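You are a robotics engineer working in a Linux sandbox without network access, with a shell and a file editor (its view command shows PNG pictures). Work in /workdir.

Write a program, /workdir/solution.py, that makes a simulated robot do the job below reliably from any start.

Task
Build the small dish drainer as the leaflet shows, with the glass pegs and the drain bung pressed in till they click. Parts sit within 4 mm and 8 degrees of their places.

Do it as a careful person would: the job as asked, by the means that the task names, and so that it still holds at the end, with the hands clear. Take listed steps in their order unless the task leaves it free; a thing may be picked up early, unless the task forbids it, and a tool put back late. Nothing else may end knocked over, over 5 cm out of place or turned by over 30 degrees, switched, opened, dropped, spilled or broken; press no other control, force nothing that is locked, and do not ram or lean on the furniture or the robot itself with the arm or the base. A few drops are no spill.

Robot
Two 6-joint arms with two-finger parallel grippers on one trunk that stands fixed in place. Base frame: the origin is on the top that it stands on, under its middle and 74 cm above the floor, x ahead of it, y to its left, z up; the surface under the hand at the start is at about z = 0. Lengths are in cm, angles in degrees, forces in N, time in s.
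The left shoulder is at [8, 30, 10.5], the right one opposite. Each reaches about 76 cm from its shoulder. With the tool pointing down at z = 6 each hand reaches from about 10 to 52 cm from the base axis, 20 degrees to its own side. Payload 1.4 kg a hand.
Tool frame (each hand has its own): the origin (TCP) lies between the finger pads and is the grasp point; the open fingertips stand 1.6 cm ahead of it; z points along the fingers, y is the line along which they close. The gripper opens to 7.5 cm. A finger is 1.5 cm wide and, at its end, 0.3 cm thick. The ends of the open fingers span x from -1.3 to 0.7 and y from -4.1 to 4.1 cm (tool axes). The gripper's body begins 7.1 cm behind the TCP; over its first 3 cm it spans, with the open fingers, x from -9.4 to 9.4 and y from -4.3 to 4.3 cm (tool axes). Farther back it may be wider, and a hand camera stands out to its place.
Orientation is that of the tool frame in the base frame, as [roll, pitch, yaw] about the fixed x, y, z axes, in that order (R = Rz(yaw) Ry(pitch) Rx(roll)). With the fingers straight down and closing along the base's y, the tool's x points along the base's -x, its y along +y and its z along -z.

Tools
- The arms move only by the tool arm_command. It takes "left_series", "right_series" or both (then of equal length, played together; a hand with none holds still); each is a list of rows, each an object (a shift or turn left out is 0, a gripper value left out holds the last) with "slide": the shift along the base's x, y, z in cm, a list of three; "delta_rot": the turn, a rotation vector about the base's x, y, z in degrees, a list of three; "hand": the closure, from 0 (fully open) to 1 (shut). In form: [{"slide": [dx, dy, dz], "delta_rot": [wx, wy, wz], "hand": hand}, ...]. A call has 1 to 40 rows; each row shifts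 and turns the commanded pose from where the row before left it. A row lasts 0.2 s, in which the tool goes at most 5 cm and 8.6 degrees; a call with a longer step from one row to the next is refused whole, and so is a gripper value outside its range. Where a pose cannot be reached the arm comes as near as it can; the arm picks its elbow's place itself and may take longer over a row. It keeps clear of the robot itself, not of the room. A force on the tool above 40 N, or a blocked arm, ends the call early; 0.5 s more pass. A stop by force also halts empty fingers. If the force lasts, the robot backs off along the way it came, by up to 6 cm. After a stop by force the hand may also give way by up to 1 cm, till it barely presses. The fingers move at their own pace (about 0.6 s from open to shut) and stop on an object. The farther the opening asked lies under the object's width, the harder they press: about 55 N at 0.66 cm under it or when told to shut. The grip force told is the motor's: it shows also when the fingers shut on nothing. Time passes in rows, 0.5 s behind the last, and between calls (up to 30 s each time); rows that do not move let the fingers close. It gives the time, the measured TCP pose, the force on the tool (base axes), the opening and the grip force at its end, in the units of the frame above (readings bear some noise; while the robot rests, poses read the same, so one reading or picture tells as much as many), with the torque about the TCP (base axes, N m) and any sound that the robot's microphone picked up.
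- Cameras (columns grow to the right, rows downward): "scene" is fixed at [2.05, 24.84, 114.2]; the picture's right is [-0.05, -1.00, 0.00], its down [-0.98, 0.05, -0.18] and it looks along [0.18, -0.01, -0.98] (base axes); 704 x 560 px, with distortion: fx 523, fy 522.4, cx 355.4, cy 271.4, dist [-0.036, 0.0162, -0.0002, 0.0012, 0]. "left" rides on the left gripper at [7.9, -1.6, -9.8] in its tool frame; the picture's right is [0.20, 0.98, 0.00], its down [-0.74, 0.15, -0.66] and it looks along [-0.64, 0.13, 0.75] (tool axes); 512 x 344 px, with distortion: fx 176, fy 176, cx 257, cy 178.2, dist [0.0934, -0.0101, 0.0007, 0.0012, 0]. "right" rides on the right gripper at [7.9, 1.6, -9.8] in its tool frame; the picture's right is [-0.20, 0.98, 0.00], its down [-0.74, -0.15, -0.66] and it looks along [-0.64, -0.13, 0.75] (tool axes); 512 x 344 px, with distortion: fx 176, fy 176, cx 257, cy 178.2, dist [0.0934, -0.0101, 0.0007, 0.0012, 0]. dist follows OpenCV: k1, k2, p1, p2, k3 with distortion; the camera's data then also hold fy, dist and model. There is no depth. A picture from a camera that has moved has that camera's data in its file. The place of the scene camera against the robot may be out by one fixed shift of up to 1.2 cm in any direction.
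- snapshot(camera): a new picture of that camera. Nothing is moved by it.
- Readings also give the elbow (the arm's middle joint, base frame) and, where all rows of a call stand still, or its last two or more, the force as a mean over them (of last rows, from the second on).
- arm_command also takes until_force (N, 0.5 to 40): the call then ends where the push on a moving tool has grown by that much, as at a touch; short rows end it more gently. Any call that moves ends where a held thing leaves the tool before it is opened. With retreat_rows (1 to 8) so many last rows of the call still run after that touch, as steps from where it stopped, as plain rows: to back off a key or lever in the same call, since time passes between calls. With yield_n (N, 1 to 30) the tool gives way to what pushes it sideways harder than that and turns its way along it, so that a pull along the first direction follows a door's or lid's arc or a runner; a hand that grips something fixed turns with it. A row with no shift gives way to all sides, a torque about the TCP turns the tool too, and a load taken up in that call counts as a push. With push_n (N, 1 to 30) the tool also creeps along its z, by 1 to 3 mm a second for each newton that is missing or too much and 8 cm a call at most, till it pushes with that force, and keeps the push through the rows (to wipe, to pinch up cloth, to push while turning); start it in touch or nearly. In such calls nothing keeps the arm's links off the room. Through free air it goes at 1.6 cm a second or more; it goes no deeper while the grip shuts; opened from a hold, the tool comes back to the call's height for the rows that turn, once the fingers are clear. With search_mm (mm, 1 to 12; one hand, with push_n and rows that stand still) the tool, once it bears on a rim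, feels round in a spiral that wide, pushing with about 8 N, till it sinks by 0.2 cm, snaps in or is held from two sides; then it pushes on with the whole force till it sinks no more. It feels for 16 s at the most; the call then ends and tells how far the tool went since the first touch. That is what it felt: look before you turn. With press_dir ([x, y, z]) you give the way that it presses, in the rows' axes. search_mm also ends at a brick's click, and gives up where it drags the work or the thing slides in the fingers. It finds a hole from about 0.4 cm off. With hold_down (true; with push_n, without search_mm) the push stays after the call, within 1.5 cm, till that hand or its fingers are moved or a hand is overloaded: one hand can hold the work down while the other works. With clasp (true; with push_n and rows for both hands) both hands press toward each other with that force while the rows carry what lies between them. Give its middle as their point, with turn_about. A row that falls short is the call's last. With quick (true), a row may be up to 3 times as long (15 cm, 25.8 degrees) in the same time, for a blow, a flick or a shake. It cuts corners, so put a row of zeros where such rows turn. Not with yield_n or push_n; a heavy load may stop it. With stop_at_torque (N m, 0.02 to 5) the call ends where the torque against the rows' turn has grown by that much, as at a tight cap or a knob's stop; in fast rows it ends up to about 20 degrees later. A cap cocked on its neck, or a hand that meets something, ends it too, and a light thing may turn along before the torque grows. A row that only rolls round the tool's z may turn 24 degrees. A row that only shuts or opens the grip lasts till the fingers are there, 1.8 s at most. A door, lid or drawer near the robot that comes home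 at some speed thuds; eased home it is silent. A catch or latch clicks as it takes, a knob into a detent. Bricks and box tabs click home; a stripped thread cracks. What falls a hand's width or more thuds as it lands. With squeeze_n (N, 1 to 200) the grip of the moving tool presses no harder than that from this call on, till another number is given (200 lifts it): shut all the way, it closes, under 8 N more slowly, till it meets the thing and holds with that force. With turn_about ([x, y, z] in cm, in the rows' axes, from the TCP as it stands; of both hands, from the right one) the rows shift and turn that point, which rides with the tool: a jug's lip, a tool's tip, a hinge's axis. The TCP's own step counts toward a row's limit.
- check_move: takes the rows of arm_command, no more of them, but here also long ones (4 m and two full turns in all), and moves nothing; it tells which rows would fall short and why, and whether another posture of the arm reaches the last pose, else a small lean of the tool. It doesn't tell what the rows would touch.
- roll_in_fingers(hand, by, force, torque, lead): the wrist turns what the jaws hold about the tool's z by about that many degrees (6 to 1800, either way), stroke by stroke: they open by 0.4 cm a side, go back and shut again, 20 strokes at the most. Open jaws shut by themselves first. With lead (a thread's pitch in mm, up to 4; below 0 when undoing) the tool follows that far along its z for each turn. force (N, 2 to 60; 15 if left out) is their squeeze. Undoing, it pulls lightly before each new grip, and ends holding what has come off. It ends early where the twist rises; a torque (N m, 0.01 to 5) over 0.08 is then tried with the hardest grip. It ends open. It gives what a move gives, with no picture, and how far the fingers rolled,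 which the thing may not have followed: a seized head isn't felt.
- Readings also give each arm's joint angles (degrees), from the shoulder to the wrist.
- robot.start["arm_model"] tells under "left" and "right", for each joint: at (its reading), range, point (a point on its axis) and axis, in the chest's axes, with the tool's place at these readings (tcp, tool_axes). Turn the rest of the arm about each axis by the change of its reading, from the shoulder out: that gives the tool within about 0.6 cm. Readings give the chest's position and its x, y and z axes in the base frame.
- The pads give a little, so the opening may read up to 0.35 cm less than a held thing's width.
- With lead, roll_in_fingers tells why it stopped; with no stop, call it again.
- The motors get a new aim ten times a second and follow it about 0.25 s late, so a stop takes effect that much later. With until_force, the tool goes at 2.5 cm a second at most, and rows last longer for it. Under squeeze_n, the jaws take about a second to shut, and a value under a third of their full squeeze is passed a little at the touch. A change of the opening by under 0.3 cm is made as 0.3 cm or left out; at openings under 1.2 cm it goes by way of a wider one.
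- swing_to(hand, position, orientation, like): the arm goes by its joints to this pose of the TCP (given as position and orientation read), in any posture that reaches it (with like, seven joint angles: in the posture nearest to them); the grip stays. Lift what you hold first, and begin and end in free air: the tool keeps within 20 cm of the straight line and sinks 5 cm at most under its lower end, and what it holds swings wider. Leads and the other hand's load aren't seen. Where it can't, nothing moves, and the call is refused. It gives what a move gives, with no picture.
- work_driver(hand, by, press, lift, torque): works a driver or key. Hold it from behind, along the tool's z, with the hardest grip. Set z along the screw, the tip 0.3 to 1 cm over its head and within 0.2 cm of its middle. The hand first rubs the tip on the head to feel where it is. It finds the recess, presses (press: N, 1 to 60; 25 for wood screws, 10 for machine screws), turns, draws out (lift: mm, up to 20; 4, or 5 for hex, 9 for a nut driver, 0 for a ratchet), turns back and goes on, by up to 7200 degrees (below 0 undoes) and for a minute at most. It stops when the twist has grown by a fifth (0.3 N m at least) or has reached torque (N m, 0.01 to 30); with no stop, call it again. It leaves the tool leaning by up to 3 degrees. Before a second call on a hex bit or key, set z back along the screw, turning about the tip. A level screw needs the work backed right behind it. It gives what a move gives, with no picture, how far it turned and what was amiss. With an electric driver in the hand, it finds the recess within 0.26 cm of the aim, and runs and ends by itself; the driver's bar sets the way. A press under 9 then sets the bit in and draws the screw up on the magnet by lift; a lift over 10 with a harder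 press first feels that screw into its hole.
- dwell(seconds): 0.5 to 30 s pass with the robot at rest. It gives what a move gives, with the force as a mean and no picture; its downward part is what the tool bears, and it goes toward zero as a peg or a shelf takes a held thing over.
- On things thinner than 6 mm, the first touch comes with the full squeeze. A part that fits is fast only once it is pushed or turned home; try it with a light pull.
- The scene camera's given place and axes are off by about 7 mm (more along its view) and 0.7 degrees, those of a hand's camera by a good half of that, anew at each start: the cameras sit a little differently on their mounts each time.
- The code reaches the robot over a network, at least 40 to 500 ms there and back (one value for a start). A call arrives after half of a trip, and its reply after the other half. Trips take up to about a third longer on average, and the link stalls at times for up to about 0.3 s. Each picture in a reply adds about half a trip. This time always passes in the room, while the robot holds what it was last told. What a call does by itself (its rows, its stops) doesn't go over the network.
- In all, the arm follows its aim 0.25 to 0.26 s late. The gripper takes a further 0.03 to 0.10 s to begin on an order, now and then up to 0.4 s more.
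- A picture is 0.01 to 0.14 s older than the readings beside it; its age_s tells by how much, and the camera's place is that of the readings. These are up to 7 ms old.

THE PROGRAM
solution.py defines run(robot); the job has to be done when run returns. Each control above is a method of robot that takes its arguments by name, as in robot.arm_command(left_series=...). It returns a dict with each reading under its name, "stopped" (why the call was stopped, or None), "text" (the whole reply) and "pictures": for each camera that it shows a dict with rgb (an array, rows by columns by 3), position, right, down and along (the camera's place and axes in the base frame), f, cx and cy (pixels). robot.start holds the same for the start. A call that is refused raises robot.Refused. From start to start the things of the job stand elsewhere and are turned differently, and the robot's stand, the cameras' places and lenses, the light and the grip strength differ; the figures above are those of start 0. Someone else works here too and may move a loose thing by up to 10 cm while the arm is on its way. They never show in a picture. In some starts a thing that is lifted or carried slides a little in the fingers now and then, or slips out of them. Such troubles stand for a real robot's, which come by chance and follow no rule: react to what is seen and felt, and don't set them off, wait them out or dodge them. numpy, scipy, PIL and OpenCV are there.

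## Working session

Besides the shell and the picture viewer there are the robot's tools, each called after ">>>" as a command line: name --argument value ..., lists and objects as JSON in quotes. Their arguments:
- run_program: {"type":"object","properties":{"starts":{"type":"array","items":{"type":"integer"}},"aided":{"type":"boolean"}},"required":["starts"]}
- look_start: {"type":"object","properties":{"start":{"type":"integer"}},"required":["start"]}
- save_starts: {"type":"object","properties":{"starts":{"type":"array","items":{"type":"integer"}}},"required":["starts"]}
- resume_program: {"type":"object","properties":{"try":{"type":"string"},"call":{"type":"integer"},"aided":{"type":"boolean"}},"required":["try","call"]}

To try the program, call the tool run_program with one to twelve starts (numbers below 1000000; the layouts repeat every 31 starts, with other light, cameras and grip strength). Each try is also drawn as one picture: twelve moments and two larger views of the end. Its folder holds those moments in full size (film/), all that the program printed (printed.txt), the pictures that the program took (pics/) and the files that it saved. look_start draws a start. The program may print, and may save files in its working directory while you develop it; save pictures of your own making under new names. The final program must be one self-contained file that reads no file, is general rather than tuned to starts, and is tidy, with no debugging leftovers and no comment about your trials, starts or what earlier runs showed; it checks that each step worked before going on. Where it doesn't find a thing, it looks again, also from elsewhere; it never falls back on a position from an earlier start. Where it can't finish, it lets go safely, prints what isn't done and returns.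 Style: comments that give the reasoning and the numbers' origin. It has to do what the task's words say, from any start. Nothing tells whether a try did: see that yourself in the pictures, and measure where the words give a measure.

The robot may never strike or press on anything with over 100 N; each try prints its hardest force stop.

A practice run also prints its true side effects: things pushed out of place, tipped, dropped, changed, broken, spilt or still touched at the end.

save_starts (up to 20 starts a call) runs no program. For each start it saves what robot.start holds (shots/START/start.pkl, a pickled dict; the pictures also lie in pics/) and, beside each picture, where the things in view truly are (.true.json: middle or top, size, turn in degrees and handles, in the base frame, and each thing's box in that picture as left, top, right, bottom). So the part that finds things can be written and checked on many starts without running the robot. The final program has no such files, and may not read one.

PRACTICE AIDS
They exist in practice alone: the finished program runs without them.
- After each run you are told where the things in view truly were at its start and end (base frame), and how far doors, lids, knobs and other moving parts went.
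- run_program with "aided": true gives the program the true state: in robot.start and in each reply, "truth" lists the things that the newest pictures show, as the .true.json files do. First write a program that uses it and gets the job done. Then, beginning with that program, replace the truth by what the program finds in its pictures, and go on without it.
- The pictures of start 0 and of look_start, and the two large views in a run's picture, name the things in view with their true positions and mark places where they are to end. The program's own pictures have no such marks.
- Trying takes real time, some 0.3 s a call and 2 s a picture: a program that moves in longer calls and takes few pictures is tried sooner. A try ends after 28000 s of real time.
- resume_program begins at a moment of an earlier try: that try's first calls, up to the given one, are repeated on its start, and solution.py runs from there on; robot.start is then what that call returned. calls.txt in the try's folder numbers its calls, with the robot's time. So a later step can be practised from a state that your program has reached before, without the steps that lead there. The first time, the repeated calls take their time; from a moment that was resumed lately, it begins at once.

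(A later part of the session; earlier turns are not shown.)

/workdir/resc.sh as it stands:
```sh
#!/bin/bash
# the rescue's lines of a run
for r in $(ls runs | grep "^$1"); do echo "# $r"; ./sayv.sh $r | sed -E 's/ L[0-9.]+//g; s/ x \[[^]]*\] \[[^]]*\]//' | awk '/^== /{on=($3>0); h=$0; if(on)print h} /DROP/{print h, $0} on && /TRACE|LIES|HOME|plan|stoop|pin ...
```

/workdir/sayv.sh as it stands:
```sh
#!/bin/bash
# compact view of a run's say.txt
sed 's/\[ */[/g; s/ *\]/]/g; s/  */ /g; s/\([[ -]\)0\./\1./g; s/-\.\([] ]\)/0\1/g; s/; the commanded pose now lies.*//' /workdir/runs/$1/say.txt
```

```bash
cd /workdir && cp -r src src_026
./dig.py 026 | cut -c1-900
```

```text
# 026_start102 r1 r1 h1 h1 h3<feel .55 [.53 .72 2.15 .13 -.6 -.37] [1.8 -.2 11.5]>@c129/v39 h1 h1 h1 h1 c2~ d2 p1 p1 p4 p1 b2
# 026_start104 r6~S<feel .01 [-.56 -.02 1.46 -.08 .16 -.44] [-1.7 -1. 2.9]>@c22/v11 r1 h1 h1 h1 h1 h1 h1 h1 c2 d3 p1 p1 p1 p1 b1
# 026_start107 r2~ r4~ h5<feel -.29 [.03 .66 1.35 .19 .04 .01] [-.3 -.7 8.3]>@c100/v27 h2<feel -.22 [.24 .81 1.4 .13 -.34 -.18] [-2.8 -.3 10.6]>@c151/v36 h1 h0<!the hoop slipped out of the fingers>@c213/v50 h0<SEARCH hoop><not home>@c229/v53 h20<SEARCH hoop><feel .34 [.08 .07 1.94 -1.54 -.45 -.48] [-1.9 .7 3.]>S<feel -.04 [-.19 -.1 1.53 -2.47 -.76 -1.64] [1.6 -.3 3.]><feel .27 [-.01 .35 1.88 -.99 -.48 -.39] [-1.6 .9 4.1]>S<feel .08 [.02 .29 1.7 -1.19 -.31 -.46] [.5 -.9 3.8]><feel -.03 [-.05 -.06 1.52 -2.43 -1.04 -1.39] [1.2 -.3 2.8]>S<feel -.10 [.06 .23 1.51 -1.31 -.35 -.76] [-1.4 .8 4.5]>S<feel -.16 [-.08 .34 1.47 -.13 -.33 -1.75] [-2.3 1.7 3.1]>S<feel .41 [-.09 .39 2.01 .64 .57 -1.9] [-.1 -.6 .6]><!the hoop did not go into its seat>@c279/v69 h20<feel -.07 [-.12 .47 1.55 1.05 .43 -1.75] [-1.2 -1.6 2.5]><feel .00 [0 .41 1.64 .89 .14 -1.64] [-1.4 1.2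 1.8]>S<feel .31 [-.05 .46 1.92 1.46 .4
# 026_start108 r1 r1 h1 h20<feel 1.86 [.03 .45 3.46 -.44 .52 .1] [.3 -.5 10.1]><feel -.06 [-.04 .63 1.54 -.18 .49 -.12] [1.1 -.4 9.3]><feel -.09 [.11 .54 1.56 -.01 .01 -.07] [.5 -.1 10.]><feel -.06 [.07 .6 1.56 -.32 .37 -.02] [2.6 .6 10.7]><!the hoop did not go into its seat>@c106/v32 h16<feel -.14 [.09 .58 1.49 -.18 .26 .13] [.8 -.4 10.3]><feel -.03 [-.12 .54 1.57 -.22 .52 .13] [-.5 -.6 7.9]>@c239/v47 h1 h1 h2<feel -.08 [.59 .76 1.48 .37 -1.02 -.16] [-.5 -.2 9.7]>@c388/v72 h2 h2 c1 d1 p1 p1 p1 p1 b2S~S@c650/v131
# 026_start110 r1 r4~S@c50/v18 h1 h1 h1 h1 h2 h1 h3<placed .77/88 z0.32>@c261/v68 c1 d5<feel -.05 [-.85 -.13 8.06 -.21 .68 -.09] [2. -.1 5.8]>@c322/v83 p1 p1 p1 p1 b1
# 026_start111 r0<!the rail slipped out of the fingers>@c22/v11 r1<SEARCH rail>@c38/v14 r1 h0<!the hoop slipped out of the fingers>@c112/v35 h5<SEARCH hoop><feel -.15 [-.19 -.76 1.48 -.2 .21 .01] [-.3 -1.7 7.1]>@c128/v38 h3 h2 h1 h1 h2 h1 c1 d1 p0<!the fingers could not be brought over the peg>@c430/v111 p0<!the fingers could not be brought over the peg>@c442/v113 p0<!the peg stand is not at its place>@c454/v115 p1<SEARCH peg>S@c469/v119 p1 p0<!the peg was not between the fingers, which shut to .0 cm>@c528/v131 p0<SEARCH peg><!the fingers could not be brought over the peg>@c542/v133 p0<!the peg was not between the fingers, which shut to .0 cm>@c569/v142 p0<SEARCH peg><!the fingers could not be brought over the peg>@c583/v144 p0<!the fingers could not be brought over the peg>@c610/v153 p3 p0<!the fingers could not be brought over the peg>@c662/v162 p1 b2S<feel .56 [-.07 -.49 1.34 .43 -.16
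# 026_start112 r1 r0<!the rail slipped out of the fingers>@c49/v18 r3<SEARCH rail>~@c66/v21 h3<feel -.11 [.09 -.64 1.51 .15 -.43 -.08] [-1.7 .3 10.6]>@c117/v36 h7<feel -.17 [-.28 -.78 1.43 -.27 .62 -.17] [-1.3 -.1 10.7]>@c158/v44 h1 h1 h1 h1 h1 c5~<feel .11 [.66 -.11 1.24 -.27 -.1 -.03] [-1.9 .9 -1.9]>@c350/v89 d6<feel -.01 [-.98 .12 8.1 .13 .9 .16] [.6 .5 4.5]>@c404/v98 p1 p5<feel .14 [.44 .38 1.43 .19 .02 -.23] [-.8 . 3.7]>@c486/v113 p1 p2 b2S~S@c593/v133
# 026_start116 r1 r1 h3 h1 h1 h1 h1 h2 h2 c2~ d3 p1 p1 p2 p1 b2S~@c475/v115
# 026_start117 r1 r1 h1 h1 h2 h1 h1 h1 h1 c6~<feel .02 [-.65 -.09 1.14 -.16 .17 .1] [-1.5 .7 .9]>~@c271/v74 d1 p2 p1 p1 p1 b6S<feel .47 [-.08 -.48 1.27 -.01 .08 .07] [-.7 .6 .5]>S<feel .30 [-.06 -.64 1.09 .06 .17 -.15] [-1.3 .4 4.4]><feel .03 [-.07 -.51 .83 .25 .05 -.07] [.1 .9 1.]>~@c467/v115
# 026_start118 r1 r0<REFOUND><!the rail is not at its place>@c51/v18 r1<SEARCH rail>@c61/v21 h3 h1 h1 h1 h2 h1 h3 c1 d5<feel -.02 [-.78 . 8.12 -.04 .19 .19] [1. .2 7.2]>@c331/v86 p1 p1 p1 p1 b1
# 026_start97 r1 r1 h1 h1 h1 h1 h1 h1 h1 c1 d1 p1 p3 p1S@c385/v101 p1 b2
# 026_start98 r1 r2 h1 h1 h1 h1 h3 h1 h1 c2~ d6<cal right><feel .16 [-.97 .04 8.17 -.99 -3.09 -.28] [1.7 1.6 3.]><feel .31 [-.54 -.04 8.3 -1.11 -3.68 -.24] [-2.7 -4.8 -2.]><feel -.02 [-.82 .2 7.96 -.75 -3.82 -.65] [2.7 2.3 4.2]>@c315/v87 p2 p1 p2 p1 b0<REFOUND><!the bung is not at its place>@c526/v120 b1<SEARCH bung>@c535/v123
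```

```bash
cd /workdir && ./resc.sh 026_start107 | head -50; ./resc.sh 026_start112
```

```text
# 026_start107
== hoop 1 229
 TRACE v53 [25.77 64.34 15.96] 100/0.72 [15.1 64.6 1.3] [-.53 -.85 .04] 100/0.72 [15.1 64.6 1.4] [-.53 -.85 .04] 72/0.74 [15.1 64.9 1.4] [-.81 .51 -.29]
 TRACE v60 [15.14 64.64 1.32] 168/0.76 [15.1 64.7 1.4] [-.53 -.85 .] 145/0.78 [15.1 64.6 1.7] [-.53 -.85 .03] 143/0.78 [15.1 64.7 1.5] [-.53 -.85 .01]
 LIES [15.1 64.69 1.39] [-.53 -.85 .] sink -1.00
 plan 9.2 left grip 4.1 axis [.47 -.3 -.83] to [2. 69.7 .26] [. -1. .] [.27 . -.96]
 stoop [-.23 .01 .07 -.28 -.48 .62] [-.13 .07 -.19] [.3 .8 -.6]
 pinched .72 46 raw [.38 .26 -.01 2.77 .36 -3.06] shut .46 [.38 0 -.01 1.82 .24 .49] axis [.47 -.3 -.83]
 inhand v68 .68 87 [-.15 .12 .13 6.25 1.96 1.52] .46
 SET [.12 -.25 -.05 -.29 -.46 -.07] [-.5 -.5 4.7]
== hoop 2 279
 TRACE v69 [2. 65. .26] 291/0.87 [2.1 65.2 0] [0 -1. 0] 239/0.88 [2. 65.4 -.6] [-.02 -1. -.01] 239/0.88 [2. 65.4 -.6] [-.02 -1. -.01]
 LIES [2.11 65.21 .38] [0 -1. 0] sink -.40
 plan 2.4 left grip 2.3 axis [. .64 -.77] to [31.2 36.63 .8] [. . 1.] [-.08 .76 -.64]
 stoop [.24 .01 .21 .25 -.18 .04] [-.01 -.05 -.32] [-.1 1.1 .9]
 pinched .71 78 raw [-.06 -.05 -.13 -.93 -.5 -1.49] shut .46 [-.06 . -.13 .17 -.51 -.14] axis [.01 .64 -.76]
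 inhand v77 .79 77 [-.05 -.01 -.13 -.48 .09 -.73] .46
 PECK [. .] [-.16 .05 2.03 -.73 -.33 .04] [-.7 .5 -1.] .46
 NOTE feel .34 [.08 .07 1.94 -1.54 -.45 -.48] [-1.9 .7 3.]
 PECK [. .] [-.19 .13 1.51 -.86 -.02 -.35] [-1.8 .6 -.3] .46
 PECK [.06 -.04] [-.03 -.03 1.99 -.88 -.48 -.59] [-1.4 .2 -1.] .46
 NOTE feel -.04 [-.19 -.1 1.53 -2.47 -.76 -1.64] [1.6 -.3 3.]
 PECK [.06 -.04] [-.09 -.07 1.96 -.39 -.27 .06] [-1.8 .7 .1] .46
 NOTE feel .27 [-.01 .35 1.88 -.99 -.48 -.39] [-1.6 .9 4.1]
 PECK [.06 -.04] [-.04 .01 1.85 -.31 .16 -.04] [-1.4 1.7 .1] .46
 PECK [.11 -.04] [-.12 . 1.96 -.86 -.49 -.31] [.2 -1.1 -1.2] .46
 NOTE feel .08 [.02 .29 1.7 -1.19 -.31 -.46] [.5 -.9 3.8]
 PECK [.11 -.04] [-.05 -.01 2.04 -.85 -.52 -.27] [.7 -.8 -.6] .46
 NOTE feel -.03 [-.05 -.06 1.52 -2.43 -1.04 -1.39] [1.2 -.3 2.8]
 PECK [.11 -.04] [-.02 . 1.95 -.37 -.24 -.1] [-.8 1. -.1] .46
 PECK [.17 -.04] [-.03 -.02 1.69 -1.06 -.68 -.64] [-.9 -.2 -.2] .46
 PECK [.24 -.04] [-.07 -.06 1.68 -.86 -.66 -.54] [.6 -.5 -.5] .46
 NOTE feel -.10 [.06 .23 1.51 -1.31 -.35 -.76] [-1.4 .8 4.5]
 PECK [.3 .02] [.26 .08 1.62 -.27 -.23 -.2] [-1.5 1.2 -1.4] .46
 PECK [.26 -.07] [.08 -.06 1.64 -.75 -.42 -.33] [-.9 .2 -.8] .46
 PECK [.23 .1] [.08 .18 1.38 -.28 .08 -.67] [-2. -.6 -.6] .46
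 PECK [.27 .] [.1 .15 1.36 -.36 -.13 -1.12] [.5 -1.2 .3] .46
 PECK [.2 -.27] [.09 -.23 1.53 -.15 -.15 -.71] [-1.4 .5 -.1] .46
 PECK [.3 -.1] [.15 -.11 1.52 .1 .25 -.33] [-.2 -1.1 -1.2] .46
 NOTE feel -.16 [-.08 .34 1.47 -.13 -.33 -1.75] [-2.3 1.7 3.1]
 PECK [.07 .12] [-.05 .2 1.63 -.4 -.47 -.48] [1.4 -.5 -.7] .46
 PECK [-.02 -.21] [-.11 -.2 1.58 -.42 -.27 -.13] [-.6 .8 .3] .46
 PECK [-.08 -.08] [-.01 -.09 2.08 .47 .42 -.32] [-.3 -.2 1.] .46
 NOTE feel .41 [-.09 .39 2.01 .64 .57 -1.9] [-.1 -.6 .6]
 PECK [-.08 -.08] [-.09 .06 1.65 .56 .55 -.9] [-1.3 .9 -.2] .46
TROUBLE the hoop did not go into its seat
== hoop 3 451
 PECK [. .] [-.2 .03 1.67 .71 .05 -1.76] [.2 -.5 -.3] .46
 PECK [.06 -.01] [.11 -.02 1.65 .71 -.02 -.67] [.6 -.2 1.4] .46
 PECK [.03 0] [.04 .09 1.7 .44 .54 -.61] [-2.3 .9 -.9] .46
# 026_start112
== rail 1 66
 TRACE v21 [27.59 34.66 15.28] 1049/0.97 [29.2 34.4 2.7] [.06 .05 1.] 943/0.97 [29.2 34.3 2.7] [.06 .06 1.] 943/0.97 [29.2 34.3 2.7] [.06 .06 1.]
 LIES [29.15 34.35 2.6] [.06 .05 1.] sink .10
 PECK [. .] [-.09 -.06 1.46 .11 -.13 -.16] [-1.8 .1 .7] 2.15
 PECK [.07 .02] [.07 -.05 1.49 .01 -.03 -.06] [.5 -.4 2.5] 2.15
 PECK [.02 .07] [-.1 .14 .38 -.23 -.24 .05] [-1. -.3 .5] 2.15
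 v35 base .82 455 [.23 .16 .11 .39 -.29 -.02] placed .86 196 [.05 -.02 .18 -1.63 -.3 .41] height .28
```

```bash
cd /workdir; ls; wc -l src/*.py
```

```text
T1.pkl
T2.pkl
T3.pkl
__pycache__
a.txt
arm1.py
b.txt
base0.py
base1.py
base2.py
build.sh
cal009.pkl
cal1.py
ctl1.py
devlib.py
dig.py
downs.py
drops.py
dv.py
ex1.py
ex10.py
ex2.py
ex3.py
ex4.py
ex5.py
ex6.py
ex7.py
ex8.py
ex9.py
fing.pkl
fing0.py
fing1.py
geo0.py
gridv.py
held.pkl
kin.py
mont.py
part.sh
pics
pk.py
resc.sh
rp.py
runs
sayv.sh
shots
show.py
solution.py
src
src_014
src_016
src_020
src_022
src_024
src_026
start0
sub.py
t.sh
t_.py
tdet.py
tfall.py
tplan.py
trel.pkl
trel.py
ttray.py
v
vis0.py
zoom.py
   114 src/1_geom.py
   322 src/2_shapes.py
   179 src/3_vision.py
   354 src/4_scene.py
   170 src/5_arm.py
    70 src/6_calib.py
   313 src/7_plan.py
   682 src/8_job.py
    66 src/dev.py
  2270 total
```

```bash
cd /workdir; cat src/8_job.py | head -520
```

```text
# ---------------------------------------------------------------------------------------------
# The job
# ---------------------------------------------------------------------------------------------

# Tool places (tray frame) and headings from which the cameras see the tray and the kit.
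TRAY_VIEWS = {'left': [(0, -4, 18, 0), (-8, -2, 13, -70), (8, -3, 13, 80), (0, 8, 14, 0)],
              'right': [(16, -3, 19, 75), (12, -9, 17, 0), (16, 8, 17, 135), (4, -4, 17, 75)]}
KIT_VIEWS = [(-20, -6, 20, 70), (-16, 6, 19, 10), (16, 4, 19, -25), (30, -2, 19, -50), (21, -12, 21, -75)]
# Headings and distances from which to look at the place where a part went missing.
CIRCUIT = [(0, 5), (0, -6), (48, 4), (90, 7), (0, 14), (-48, 4), (-90, 7)]


class Job:
    def __init__(self, robot):
        self.scene, self.arms = Scene(), [Arm(robot, 'left'), Arm(robot, 'right')]
        self.arm, self.grip, self.seated, self.berths = self.arms[0], None, [], {}
        add = self.scene.add
        add(mast_kind, None, flat(0, 0))
        for arm in self.arms:
            add(shoulder_kind, None, flat(*arm.shoulder[:2]))
        self.tray = add(tray_kind)
        self.rails = [add(rail_kind), add(rail_kind)]
        stand = add(hoop_stand_kind)
        self.hoops = [add(hoop_kind, stand, flat(x, 0, 90, 0.4)) for x in HOLES]
        self.cup = add(cup_kind)
        stand = add(peg_stand_kind)
        self.pegs = [add(peg_kind, stand, seat) for seat in PEG_SEATS]
        self.divider = add(divider_kind, add(divider_stand_kind), flat(0, 0, 0, 0.4))
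        self.bung = add(bung_kind)

    # ----- moving about

    @property
    def other(self):
        return self.arms[self.arm is self.arms[0]]

    @property
    def pivot(self):
        """The lowest point that travels with the hand, in the tool frame."""
        return self.arm.load.local[:3, 3] if self.arm.load else FINGERTIP

    def overhang(self, tool):
        """How far a part that is held askew hangs below the pivot."""
        part = self.arm.load
        if not (part and part.fallen):
            return 0
        return (tool @ part.local)[2, 3] - carry(tool @ part.local, part.kind.grains)[:, 2].min()

    def step_clear(self):
        """Away from the nearer of the mast and the other shoulder, where the robot's guard may
        have stopped the hand."""
        T = self.arm.pose
        away = min(((T[:3, 3] - point) * (1, 1, 0) for point in (0 * X, self.other.shoulder)), key=norm)
        self.arm.move(shifted(T, 5 * unit(away)))

    def travel(self, goal, height=OVER_ALL):
        """A row that falls short ends the call, so the rest of the way is then planned anew."""
        arm = self.arm
        end = arm.chain.solve(goal, pivot=self.pivot)[0]
        height += max(self.overhang(goal), self.overhang(arm.pose))
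        for _ in range(2):
            reply = arm.follow(arm.route(end, height, self.pivot), rest=3)
            if reply['stopped']:
                raise Trouble(f"the arm was stopped on its way ({reply['stopped']})")
            if 'out of reach' not in reply['text']:
                return
            if 'would meet' in reply['text'] and carry(arm.pose, self.pivot)[2] > TALLEST:
                self.step_clear()

    def rise(self, height, **options):
        """Straight up till the lowest point is that high."""
        arm = self.arm
        return arm.follow(arm.climb(arm.q, height + self.overhang(arm.pose), self.pivot), **options)

    def view_from(self, goal, height=OVER_ALL):
        """A picture from about this pose. The mast and the other arm's shoulder get a wide berth,
        since the robot's own guard does not know the errors of its readings."""
        for point, berth in ((0 * X, 16), (self.other.shoulder, 22)):
            away = (goal[:3, 3] - point) * (1, 1, 0)
            goal = shifted(goal, unit(away) * max(0, berth - norm(away)))
        self.travel(goal, height)
        return self.arm.look()

    def hover(self, goal):
        """Look down on where the tool is to go, from over all things and a little behind."""
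        rise = OVER_ALL - carry(goal, self.pivot)[2]
        return self.view_from(shifted(goal, rise * (Z + 0.25 * unit(goal[:3, 0] * (1, 1, 0)))))

    def look_from(self, x, y, z, heading):
        frame = self.tray.pose @ flat(0, 0, 180 * (yaw_of(self.tray.pose) > 0))
        goal = shifted(facing(yaw_of(frame) + 90 + heading), carry(frame, (x, y, z)))
        return self.view_from(goal, min(z - 2, OVER_ALL))

    def toward(self, point, heading=0):
        """The tool at a point, its camera looking `heading` degrees aside from the arm's own line."""
        x, y, _ = point - self.arm.shoulder
        return shifted(facing(np.arctan2(y, x) / RAD + heading), point)

    def look_at(self, point, heading=0, back=7, height=OVER_ALL):
        """From `back` cm before a point, as far as the arm has room and reach."""
        T, foot = self.toward(point, heading), self.arm.shoulder * (1, 1, 0)
        way = (point + back * T[:3, 0] - foot) * (1, 1, 0)
        T[:3, 3] = foot + unit(way) * np.clip(norm(way), 15, 41) + (height + 1.6) * Z
        view = self.view_from(T)
        self.scene.note_table(view)
        return view

    def park(self):
        """Fold the arm away to its own side, well over the table."""
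        arm, side = self.arm, np.sign(self.arm.shoulder[1])
        place = arm.shoulder * (1, 1, 0) + (15, 18 * side, 21)
        for _ in range(3):
            self.travel(shifted(facing(50 * side, 20 * pose(turn=50 * side * Z)[:3, :3] @ -Y), place), 17)
            if norm(arm.pose[:3, 3] - place) < 5:
                return
            self.step_clear()
        raise Trouble(f'the {arm.side} arm could not be folded away')

    def use(self, arm):
        if arm is not self.arm:
            self.park()
            self.arm = arm
        if arm.table is None:
            self.calibrate([], TRAY_VIEWS[arm.side])

    # ----- finding things

    def calibrate(self, views, places):
        """Correct the working arm's figures from views of the tray; more views are appended."""
        arm, tray = self.arm, self.tray
        first = arm is self.arms[0]
        calibration = Calibration(arm, tray.pose, not first)

        def add(view):
            fit = calibration.add_tray(view, self.scene.outline(view, tray, self.groundwork))
            if first:
                tray.local = calibration.tray
            return fit.share

        for place in places:
            views.append(self.look_from(*place))
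            if len(calibration.sightings) < 3:
                calibration.add_fingers(views[-1])
            add(views[-1])
        shares = [add(view) for view in views]
        say('cal', arm.side, np.array(shares), calibration.x[:6], calibration.x[12:])  #D
        if len(calibration.sightings) < 3:
            raise Trouble(f'the {arm.side} camera could not make out the base')
        arm.table = table_colour(views)
        for view in views:
            self.scene.note_table(view)

    def find_tray(self):
        """Sets the tray's rough pose, which the calibration needs; gives the views taken."""
        arm, views = self.arm, [self.arm.look()]
        for place in ((21, 24, 19), (22, 6, 19), (20, 44, 19)):
            views.append(self.view_from(shifted(facing(0), place)))
            arm.table = table_colour(views)
            for found in candidates(views, tray_kind.patches, 180, np.array([28, 22, 0]), 30):
                for self.tray.local in (found, found @ flat(0, 0, 180)):
                    trial = Calibration(arm, self.tray.local, False)
                    trial.add_fingers(views[-1])
                    fit = trial.add_tray(views[-1], tray_kind.outline.rows)
                    if fit.share > 0.75 and fit.count > 150:
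                        return views
        raise Lost('the base was not found')

    def survey(self):
        left, self.arm = self.arms
        self.park()
        self.arm, tray = left, self.tray
        views = self.find_tray()
        self.calibrate(views, TRAY_VIEWS['left'] + KIT_VIEWS)
        tray.missing = False
        for thing in self.scene.things:
            if thing.local is None:
                found = self.scene.find(views, thing, tray.pose[:3, 3], 50)
                say(thing.kind.name, found and (thing.pose[:2, 3], round(yaw_of(thing.pose))), end='; ')  #D
        say()  #D

    def search(self, thing):
        """Look for a thing round its last place and then over the whole table, with either arm."""
        say(' SEARCH', thing.kind.name)  #D
        TAG[0] = f'search {thing.kind.name}'  #D
        arms = [self.arm] if thing is self.tray else [self.arm, self.other]
        if thing.local is not None:
            arms.sort(key=lambda arm: max(55, norm((thing.pose[:3, 3] - arm.shoulder)[:2])))
        for arm in arms:
            self.use(arm)
            arm.grip(7.5)
            if self.hunt(thing) if thing.fallen else self.sweep(thing):
                return
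        raise Lost(f'the {thing.kind.name} was not found')

    def sweep(self, thing):
        """For a thing that stands on the table as it should. A part may also have been upset."""
        views, middle = [], self.tray.pose[:3, 3]
        if thing.local is not None:
            centre = thing.pose[:3, 3]
            for heading, back in CIRCUIT:
                views.append(self.look_at(centre, heading, back))
                if self.scene.find(views, thing, centre, 13):
                    return True
        for x, y in ((0, -30), (0, -42), (-14, -32), (12, -32), (17, -15), (17, 15), (0, 32)):
            views.append(self.look_at(middle + (x, y, 0)))
            if self.scene.find(views[-3:], thing, middle + (x, y, 0), 22):
                return True
        return thing.kind in HANDLING and thing.local is not None and self.hunt(thing)

    def hunt(self, part):
        """For a part that fell. The camera circles the place, and then the likeliest places that
        this shows or else those round about, till it has had a close and convincing sight."""
        scene, kind, last = self.scene, part.kind, part.pose
        homes = [(parent, local) for parent, local in (self.origin, (self.tray, self.seat)) if parent]
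        hunches = [shifted(last, -scene.drop(part, 30) * Z)] + [parent.pose @ local for parent, local in homes]
        centre = carry(last, kind.middle)
        around = [hunches[-1][:3, 3], *centre + 14 * spokes(6)]
        visited, best = [], (-np.inf, 0, last)
        for _ in range(5):
            height = max(OVER_ALL, 11 + 0.6 * kind.top)
            views = [self.look_at(centre, heading, back, height) for heading, back in CIRCUIT]
            found = scene.trace(views, part, centre, hunches + [best[2]] * bool(visited))
            visited.append(centre)
            say(' TRACE v%d' % views[0].n, centre, *['%.0f/%.2f %s %s' % (m, s, carry(T, kind.middle).round(1), T[:3, 2]) for m, s, T in found[:3]])  #D
            places = [carry(T, kind.middle) for _, _, T in found]
            best = max(best, found[0], key=lambda entry: entry[0])
            if best is found[0] and best[1] > 0.72 and norm((places[0] - centre)[:2]) < 7:
                break
            centre = max(places[:4] + around,
                         key=lambda place: min(7, *(norm((place - old)[:2]) for old in visited)))
        part.local, part.missing = (best[2], False) if best[1] > 0.5 else (last, True)
        if not part.missing:
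            self.settle(part, homes)
        return not part.missing

    def settle(self, part, homes):
        """A part that was found may be back in its stand, or in its seat. The pictures put things
        a little low, so otherwise its height is taken from what it rests on."""
        T, kind = part.pose, part.kind
        part.fallen = not upright(T)
        for parent, local in homes:
            off = inv(parent.pose @ local) @ T
            off = off @ flat(0, 0, -kind.repeat * round(yaw_of(off) / kind.repeat))
            if norm(off[:2, 3]) < 0.5 and norm(turn_of(off)) < 7 and off[2, 3] < HANDLING[kind].entry - 0.3:
                part.parent, part.local = parent, local @ off if parent is self.tray else local
                say(' HOME', parent.kind.name, motion(off))  #D
                return
        sink = self.scene.drop(part)
        if abs(sink) < 0.8:
            part.local = shifted(T, -sink * Z)
        say(' LIES', carry(part.pose, kind.middle), part.pose[:3, 2], 'sink %.2f' % sink)  #D

    @property
    def groundwork(self):
        return [self.tray] + [rail for rail in self.rails if rail.parent is self.tray]

    def sight(self, view, thing, shift, turn, members=None):
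        """Take a loose thing's place from this picture, which is what counts for a hand this near."""
        fit = self.scene.fit(view, thing, shift, turn, members)
        say(' v%d %s %.2f %d' % (view.n, thing.kind.name, fit.share, fit.count), fit.step, end='')  #D
        # A leaning hand may have too little of it in view, and it sees a hoop only edge-on.
        if fit.count < 12 or thing.kind is hoop_kind:
            return thing.pose
        if fit.share < SURE and shift > 0.2 and abs(thing.pose[2, 3]) < 0.3:
            if self.scene.find([view], thing, thing.pose[:3, 3], 11, max(GOOD, fit.share + 0.1)):
                say(' REFOUND from %.2f' % fit.share, end='')  #D
                raise Missing(thing)
        if fit.share < GOOD:
            raise Missing(thing)
        thing.local = fit.level
        return fit.seen

    def sight_tray(self, view, part, slack=1):
        """Near the cup little else shows, so for the divider the cup counts as part of the tray."""
        members = self.groundwork + [self.cup] * (part is self.divider)
        return self.sight(view, self.tray, 0.2 * slack, 0.5 * slack, members)

    def sight_site(self, view, part, slack=1):
        """The tray's pose as the parts that form this part's seat show it; they have some play."""
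        tray = self.sight_tray(view, part, slack)
        site = {hoop_kind: self.rails, divider_kind: [self.cup]}.get(part.kind)
        if site:
            fit = Fit(view, self.scene.outline(view, self.tray, site), inv(view.camera) @ tray,
                      spread((0.1, 0.1, 0.03), (0.05, 0.05, 0.7), inv(self.tray.pose) @ site[0].pose))
            say(' site %.2f %d' % (fit.share, fit.count), fit.step, end='')  #D
            if fit.share > GOOD:
                return view.camera @ fit.pose
        return tray

    def sight_held(self, view, part):
        """The part's pose in the hand. One picture tells little about depth, so the part counts as
        unmoved unless a slide (downward, with a turn between the pads) fits clearly better."""
        if part.kind is hoop_kind and not self.grip.rough:
            return part.local           # seen edge-on, and its chrome mirrors what lies behind it
        tool, rows, eye = inv(part.local), self.scene.outline(view, part), inv(view.arm.mount)
        firm = spread(0.05, (0.3, 0.3, 0.3 * (part.kind.repeat > 1) + 0.01), tool)
        loose = firm + spread(0, 4 * Y, tool) + spread(0.7 * Z, 0)
        fits = [Fit(view, rows, eye @ hold, firm) for hold in self.holds]
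        fits.append(Fit(view, rows, eye @ self.holds[0], loose))
        best = np.argmax([fit.share for fit in fits] - np.r_[0, [0.02] * (len(fits) - 2), 0.1])
        say(' held', *['%.2f' % f.share for f in fits], fits[0].count, fits[0].step, fits[-1].step, end='')  #D
        if fits[best].share < 0.5:
            return part.local
        if best == len(self.holds):
            say(' SLID', end='')  #D
            self.holds[1:] = [view.arm.mount @ fits[best].pose]
            best = -1
        part.local = self.holds[best]
        return view.arm.mount @ fits[best].pose

    # ----- taking and seating

    def choose(self, part, seat):
        """Settle on the arm, the grip and the way round in which the part goes in. If it cannot go
        in as it lies, this gives a place on the table from which it can."""
        for _ in range(4):
            arms = [(0, self.arm), (2 + 1.5 * (self.other.table is None), self.other)]
            planner = Planner(self.scene, arms, part, self.tray.pose @ seat, self.failed)
            direct = planner.to_seat()
            arm, self.grip, goal = direct or planner.to_table() or (None,) * 3
            if arm is self.arm:
                self.way_out = planner.way_out(self.grip) if self.grip.rough else None
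                if direct:
                    self.seat = inv(self.tray.pose) @ goal
                return None if direct else goal
            if arm:
                self.use(arm)
            else:
                break
        raise Lost(f'neither arm can take the {part.kind.name} as it lies')

    def reach(self, part):
        """Bring the open fingers down round a part that stands upright."""
        arm, grip, root = self.arm, self.grip, part.root
        aim = inv(root.pose) @ part.pose @ grip.pose
        TAG[0] = f'hover {part.kind.name}'  #D
        self.sight(self.hover(root.pose @ aim), root, 0.5, 3)
        arm.grip(grip.opening)
        above = (part.kind.top + 1 - carry(grip.pose, FINGERTIP)[2]) * Z
        self.travel(shifted(root.pose @ aim, above + Z))
        TAG[0] = f'near {part.kind.name}'  #D
        for _ in range(3):
            before = root.pose @ aim
            goal = self.sight(arm.look(), root, 0.25, 1.5) @ aim
            arm.land(shifted(goal, above), [FINGERTIP], 0.15, tries=3)
            if norm((goal - before)[:3, 3]) < 0.4:
                break
        if arm.miss(goal, [FINGERTIP]) > 0.45:
            raise Trouble(f'the fingers could not be brought over the {part.kind.name}')
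        stopped = arm.move(goal, step=0.5, until_force=14)['stopped']
        if (arm.pose - goal)[2, 3] > (0.6 if stopped else 1.2):
            raise Trouble('the fingers met something on their way down')

    def stoop(self, part):
        """The same for a part that lies. The fingertips go on till they touch what it lies on, or
        3 mm past their place; then the load is taken off them, so that they can shut."""
        arm, goal = self.arm, part.pose @ self.grip.pose
        back = self.grip.way(goal)
        arm.grip(self.grip.opening)
        self.travel(shifted(goal, 4 * back))
        arm.land(shifted(goal, 2 * back), [FINGERTIP], 0.2, tries=2)
        arm.move(shifted(goal, 0.3 * Z), step=0.5, until_force=10)
        if (arm.pose - goal)[2, 3] < 1:
            self.sink((arm.pose - goal)[2, 3] + 0.4)
        say(' stoop', motion(inv(goal) @ arm.pose), (arm.pose - goal)[:3, 3], arm.force)  #D

    def take(self, part):
        arm, grip, root = self.arm, self.grip, part.root
        (self.stoop if grip.rough else self.reach)(part)
        arm.grip(0)
        if abs(arm.opening + 0.1 - grip.width) > 0.3 + 0.12 * grip.width * grip.rough or arm.opening < 0.1:
            raise Fallen(part, f'was not between the fingers, which shut to {arm.opening} cm')
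        TAG[0] = f'shut {part.kind.name}'  #D
        view = arm.look()
        say()  #D
        if grip.rough:      # the pads have pushed it about on what it lies on
            level = inv(part.pose) @ pose(carry(arm.pose, FINGERTIP))
            fits = self.scene.pin([view], part, spread((0.3, 0.3, 0.1), (1, 1, 3), level))
            say(' pinched %.2f %d' % (fits[0].share, fits[0].count), end='')  #D
            seen = part.pose
        else:
            seen = self.sight(view, root, 0.15, 1) @ inv(root.pose) @ part.pose
        part.parent, part.local = arm, inv(arm.pose) @ seen
        say(' raw', motion(part.local @ grip.pose), end='')  #D
        if grip.rough or part.kind is hoop_kind:
            # The pads set its plane; only the place within that plane comes from the picture.
            x, _, z, roll, pitch, yaw = motion(part.local @ grip.pose)
            wire = part.local[:3, :3] @ grip.wire       # but a wire can sit at any turn about itself
            part.local = pose((x, 0, z), pitch * Y + wire * (wire @ (roll, 0, yaw))) @ inv(grip.pose)
        arm.load, arm.width, self.holds = part, arm.opening, [part.local]
        say(' shut', arm.opening, motion(part.local @ grip.pose), 'axis', arm.pose[:3, 2], 'x', arm.pose[:3, 0], arm.q)  #D

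    def extract(self, part):
        """Free a part that was pinched where it lay, and see how it has settled between the pads."""
        arm, tool = self.arm, inv(part.local)
        for shift in self.way_out:
            if shift.any():
                arm.move(shifted(arm.pose, shift), step=0.5, until_force=15)
        self.rise(OVER_ALL, step=1.2)
        TAG[0] = f'held {part.kind.name}'  #D
        view, tip = arm.look(), tool @ pose(FINGERTIP)
        doubt = spread((0.2, 0.03, 0.2), (1, 4, 1), tip) + spread(0, 3 * self.grip.wire, pose(tip[:3, 3]))
        fit = Fit(view, self.scene.outline(view, part), inv(arm.mount) @ part.local, doubt)
        say(' inhand v%d %.2f %d' % (view.n, fit.share, fit.count), motion(arm.mount @ fit.pose @ tool), arm.opening)  #D
        if fit.share > 0.5:
            part.local = arm.mount @ fit.pose
        self.holds = [part.local]

    @property
    def feet(self):
        part = self.arm.load
        return carry(part.local, part.kind.feet)

    def gauge(self, part, seat):
        """The tool pose at which the held part is in its seat, from a new picture of both."""
        view = self.arm.look()
        place, local = self.sight_site(view, part) @ seat, self.sight_held(view, part)
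        say(' off', motion(inv(place) @ self.arm.pose @ local))  #D
        return place @ inv(local)

    def offset(self, goal):
        """How far the held part is from its seat (tray axes): sideways at its middle, and upward
        at its highest foot."""
        away = (carry(self.arm.pose, self.feet) - carry(goal, self.feet)) @ self.tray.pose[:3, :3]
        return np.r_[away[:, :2].mean(0), away[:, 2].max()]

    def land(self, goal, offset, play=0.11, tries=3):
        self.arm.land(shifted(goal, self.tray.pose[:3, :3] @ offset), self.feet, play, tries)

    def lift(self, by):
        self.arm.move(shifted(self.arm.pose, by * Z), self.pivot, step=0.5)

    def sink(self, by):
        """Down at 6 mm a second, till the part touches."""
        self.arm.move(shifted(self.arm.pose, -by * Z), self.pivot, step=0.125, until_force=4)

    def feel(self, part, goal):
        """Stand the part on the rim beside its seat, which tells how far it has slid in the
        fingers. A hoop that has sagged is also pushed level on its two feet."""
        arm, how = self.arm, HANDLING[part.kind]
        height = max(self.offset(goal)[2], how.entry) + 1.2
        self.lift(height - self.offset(goal)[2])
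        self.land(goal, (0.6, 0, height - 0.4), 0.2, 2)
        self.sink(height - how.inside)
        arm.push(10 if part.kind is hoop_kind and not part.fallen else 3)
        slid = self.offset(goal)[2] - how.entry
        say(' NOTE feel %.2f' % slid, motion(inv(goal @ part.local) @ arm.pose @ part.local), arm.force)  #D
        if abs(slid) > 0.2:
            slide = inv(arm.pose) @ shifted(arm.pose, -slid * Z)
            part.local, goal = slide @ part.local, goal @ inv(slide)
            self.holds = [part.local]
        return goal

    def insert(self, part, seat):
        """Get the part into the mouth of its seat. The arm lands with about as much scatter as
        the seats have play, so it dips gently, and after a miss tries the next likeliest spot."""
        arm, how, aim = self.arm, HANDLING[part.kind], Aim()
        TAG[0] = f'over {part.kind.name}'  #D
        self.sight_site(self.hover(self.tray.pose @ seat @ inv(part.local)), part, 3)
        say()  #D
        self.travel(shifted(self.tray.pose @ seat, (how.entry + 2.5) * Z) @ inv(part.local))
        TAG[0] = f'align {part.kind.name}'  #D
        gap = 1.6       # the first dip starts high, in case the part has slid down unseen
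        self.land(self.gauge(part, seat), (how.entry + gap) * Z, 0.3, 1)
        for attempt in range(20):
            if attempt % 2 == 0:
                goal = self.gauge(part, seat)
            self.land(goal, (how.entry + gap) * Z + aim.best)
            if norm(self.offset(goal)[:2]) > 1.5:
                raise Trouble(f'the {part.kind.name} could not be brought over its seat')
            arm.clicked, gap = False, 0.5
            self.sink(self.offset(goal)[2] - how.inside + 0.45)
            offset = self.offset(goal)
            say(' PECK', aim.best[:2], np.r_[offset, turn_of(inv(goal @ part.local) @ arm.pose @ part.local)], arm.force, arm.opening)  #D
            if offset[2] <= how.inside or how.clicks and arm.clicked:
                return goal
            if offset[2] < how.entry + 0.3:
                stop = 'rim' if offset[2] > how.entry - 0.3 else 'ribs'
                aim.missed(offset, stop if part is self.divider else None)
            if offset[2] > how.entry + 0.3 or attempt % 6 == 3:
                goal = self.feel(part, goal)
            elif how.stiff and attempt % 2:
                arm.push(8, search_mm=4)
                say(' RUB', motion(inv(goal @ part.local) @ arm.pose @ part.local))  #D
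                if self.offset(goal)[2] <= how.inside:
                    goal = self.gauge(part, seat)       # rubbing can turn it between the pads
                    if self.offset(goal)[2] <= how.inside:
                        return goal
            self.lift(how.entry + 1.1 - self.offset(goal)[2])
        raise Trouble(f'the {part.kind.name} did not go into its seat')

    def press(self, part, goal, hard):
        """Push a part home that has entered its seat, and take the load off again."""
        arm, how = self.arm, HANDLING[part.kind]
        VERBOSE[0] = True  #D
        if self.offset(goal)[2] > 0:
            arm.move(shifted(goal, -0.2 * Z), self.pivot, step=0.25, until_force=5)
        say(' DOWN', motion(inv(goal @ part.local) @ arm.pose @ part.local))  #D
        if self.grip.rough:     # a pinch would give; if need be the part is taken anew in its seat
            VERBOSE[0] = False  #D
            return
        if part is self.bung and not arm.clicked:       # too low to tell its rim by the height
            arm.push(10, search_mm=4)
            arm.push(1)
        # Push fits take 5 to 25 N; near 30 N the joints' friction can trip the robot's own stop.
        for force in (15, 22, 28, 30) if hard else (9, 12):
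            if not (arm.clicked if how.clicks else self.offset(goal)[2] < 0.25):
                arm.push(force)
                arm.push(1)
        VERBOSE[0] = False  #D

    def let_go(self, opening, height):
        """Fingers that came in aslant leave the same way before they rise."""
        arm = self.arm
        arm.grip(opening)
        if self.grip and self.grip.rough:
            arm.move(shifted(arm.pose, 3.5 * self.grip.way(arm.pose)), step=0.7)
        self.rise(height, step=1)
```

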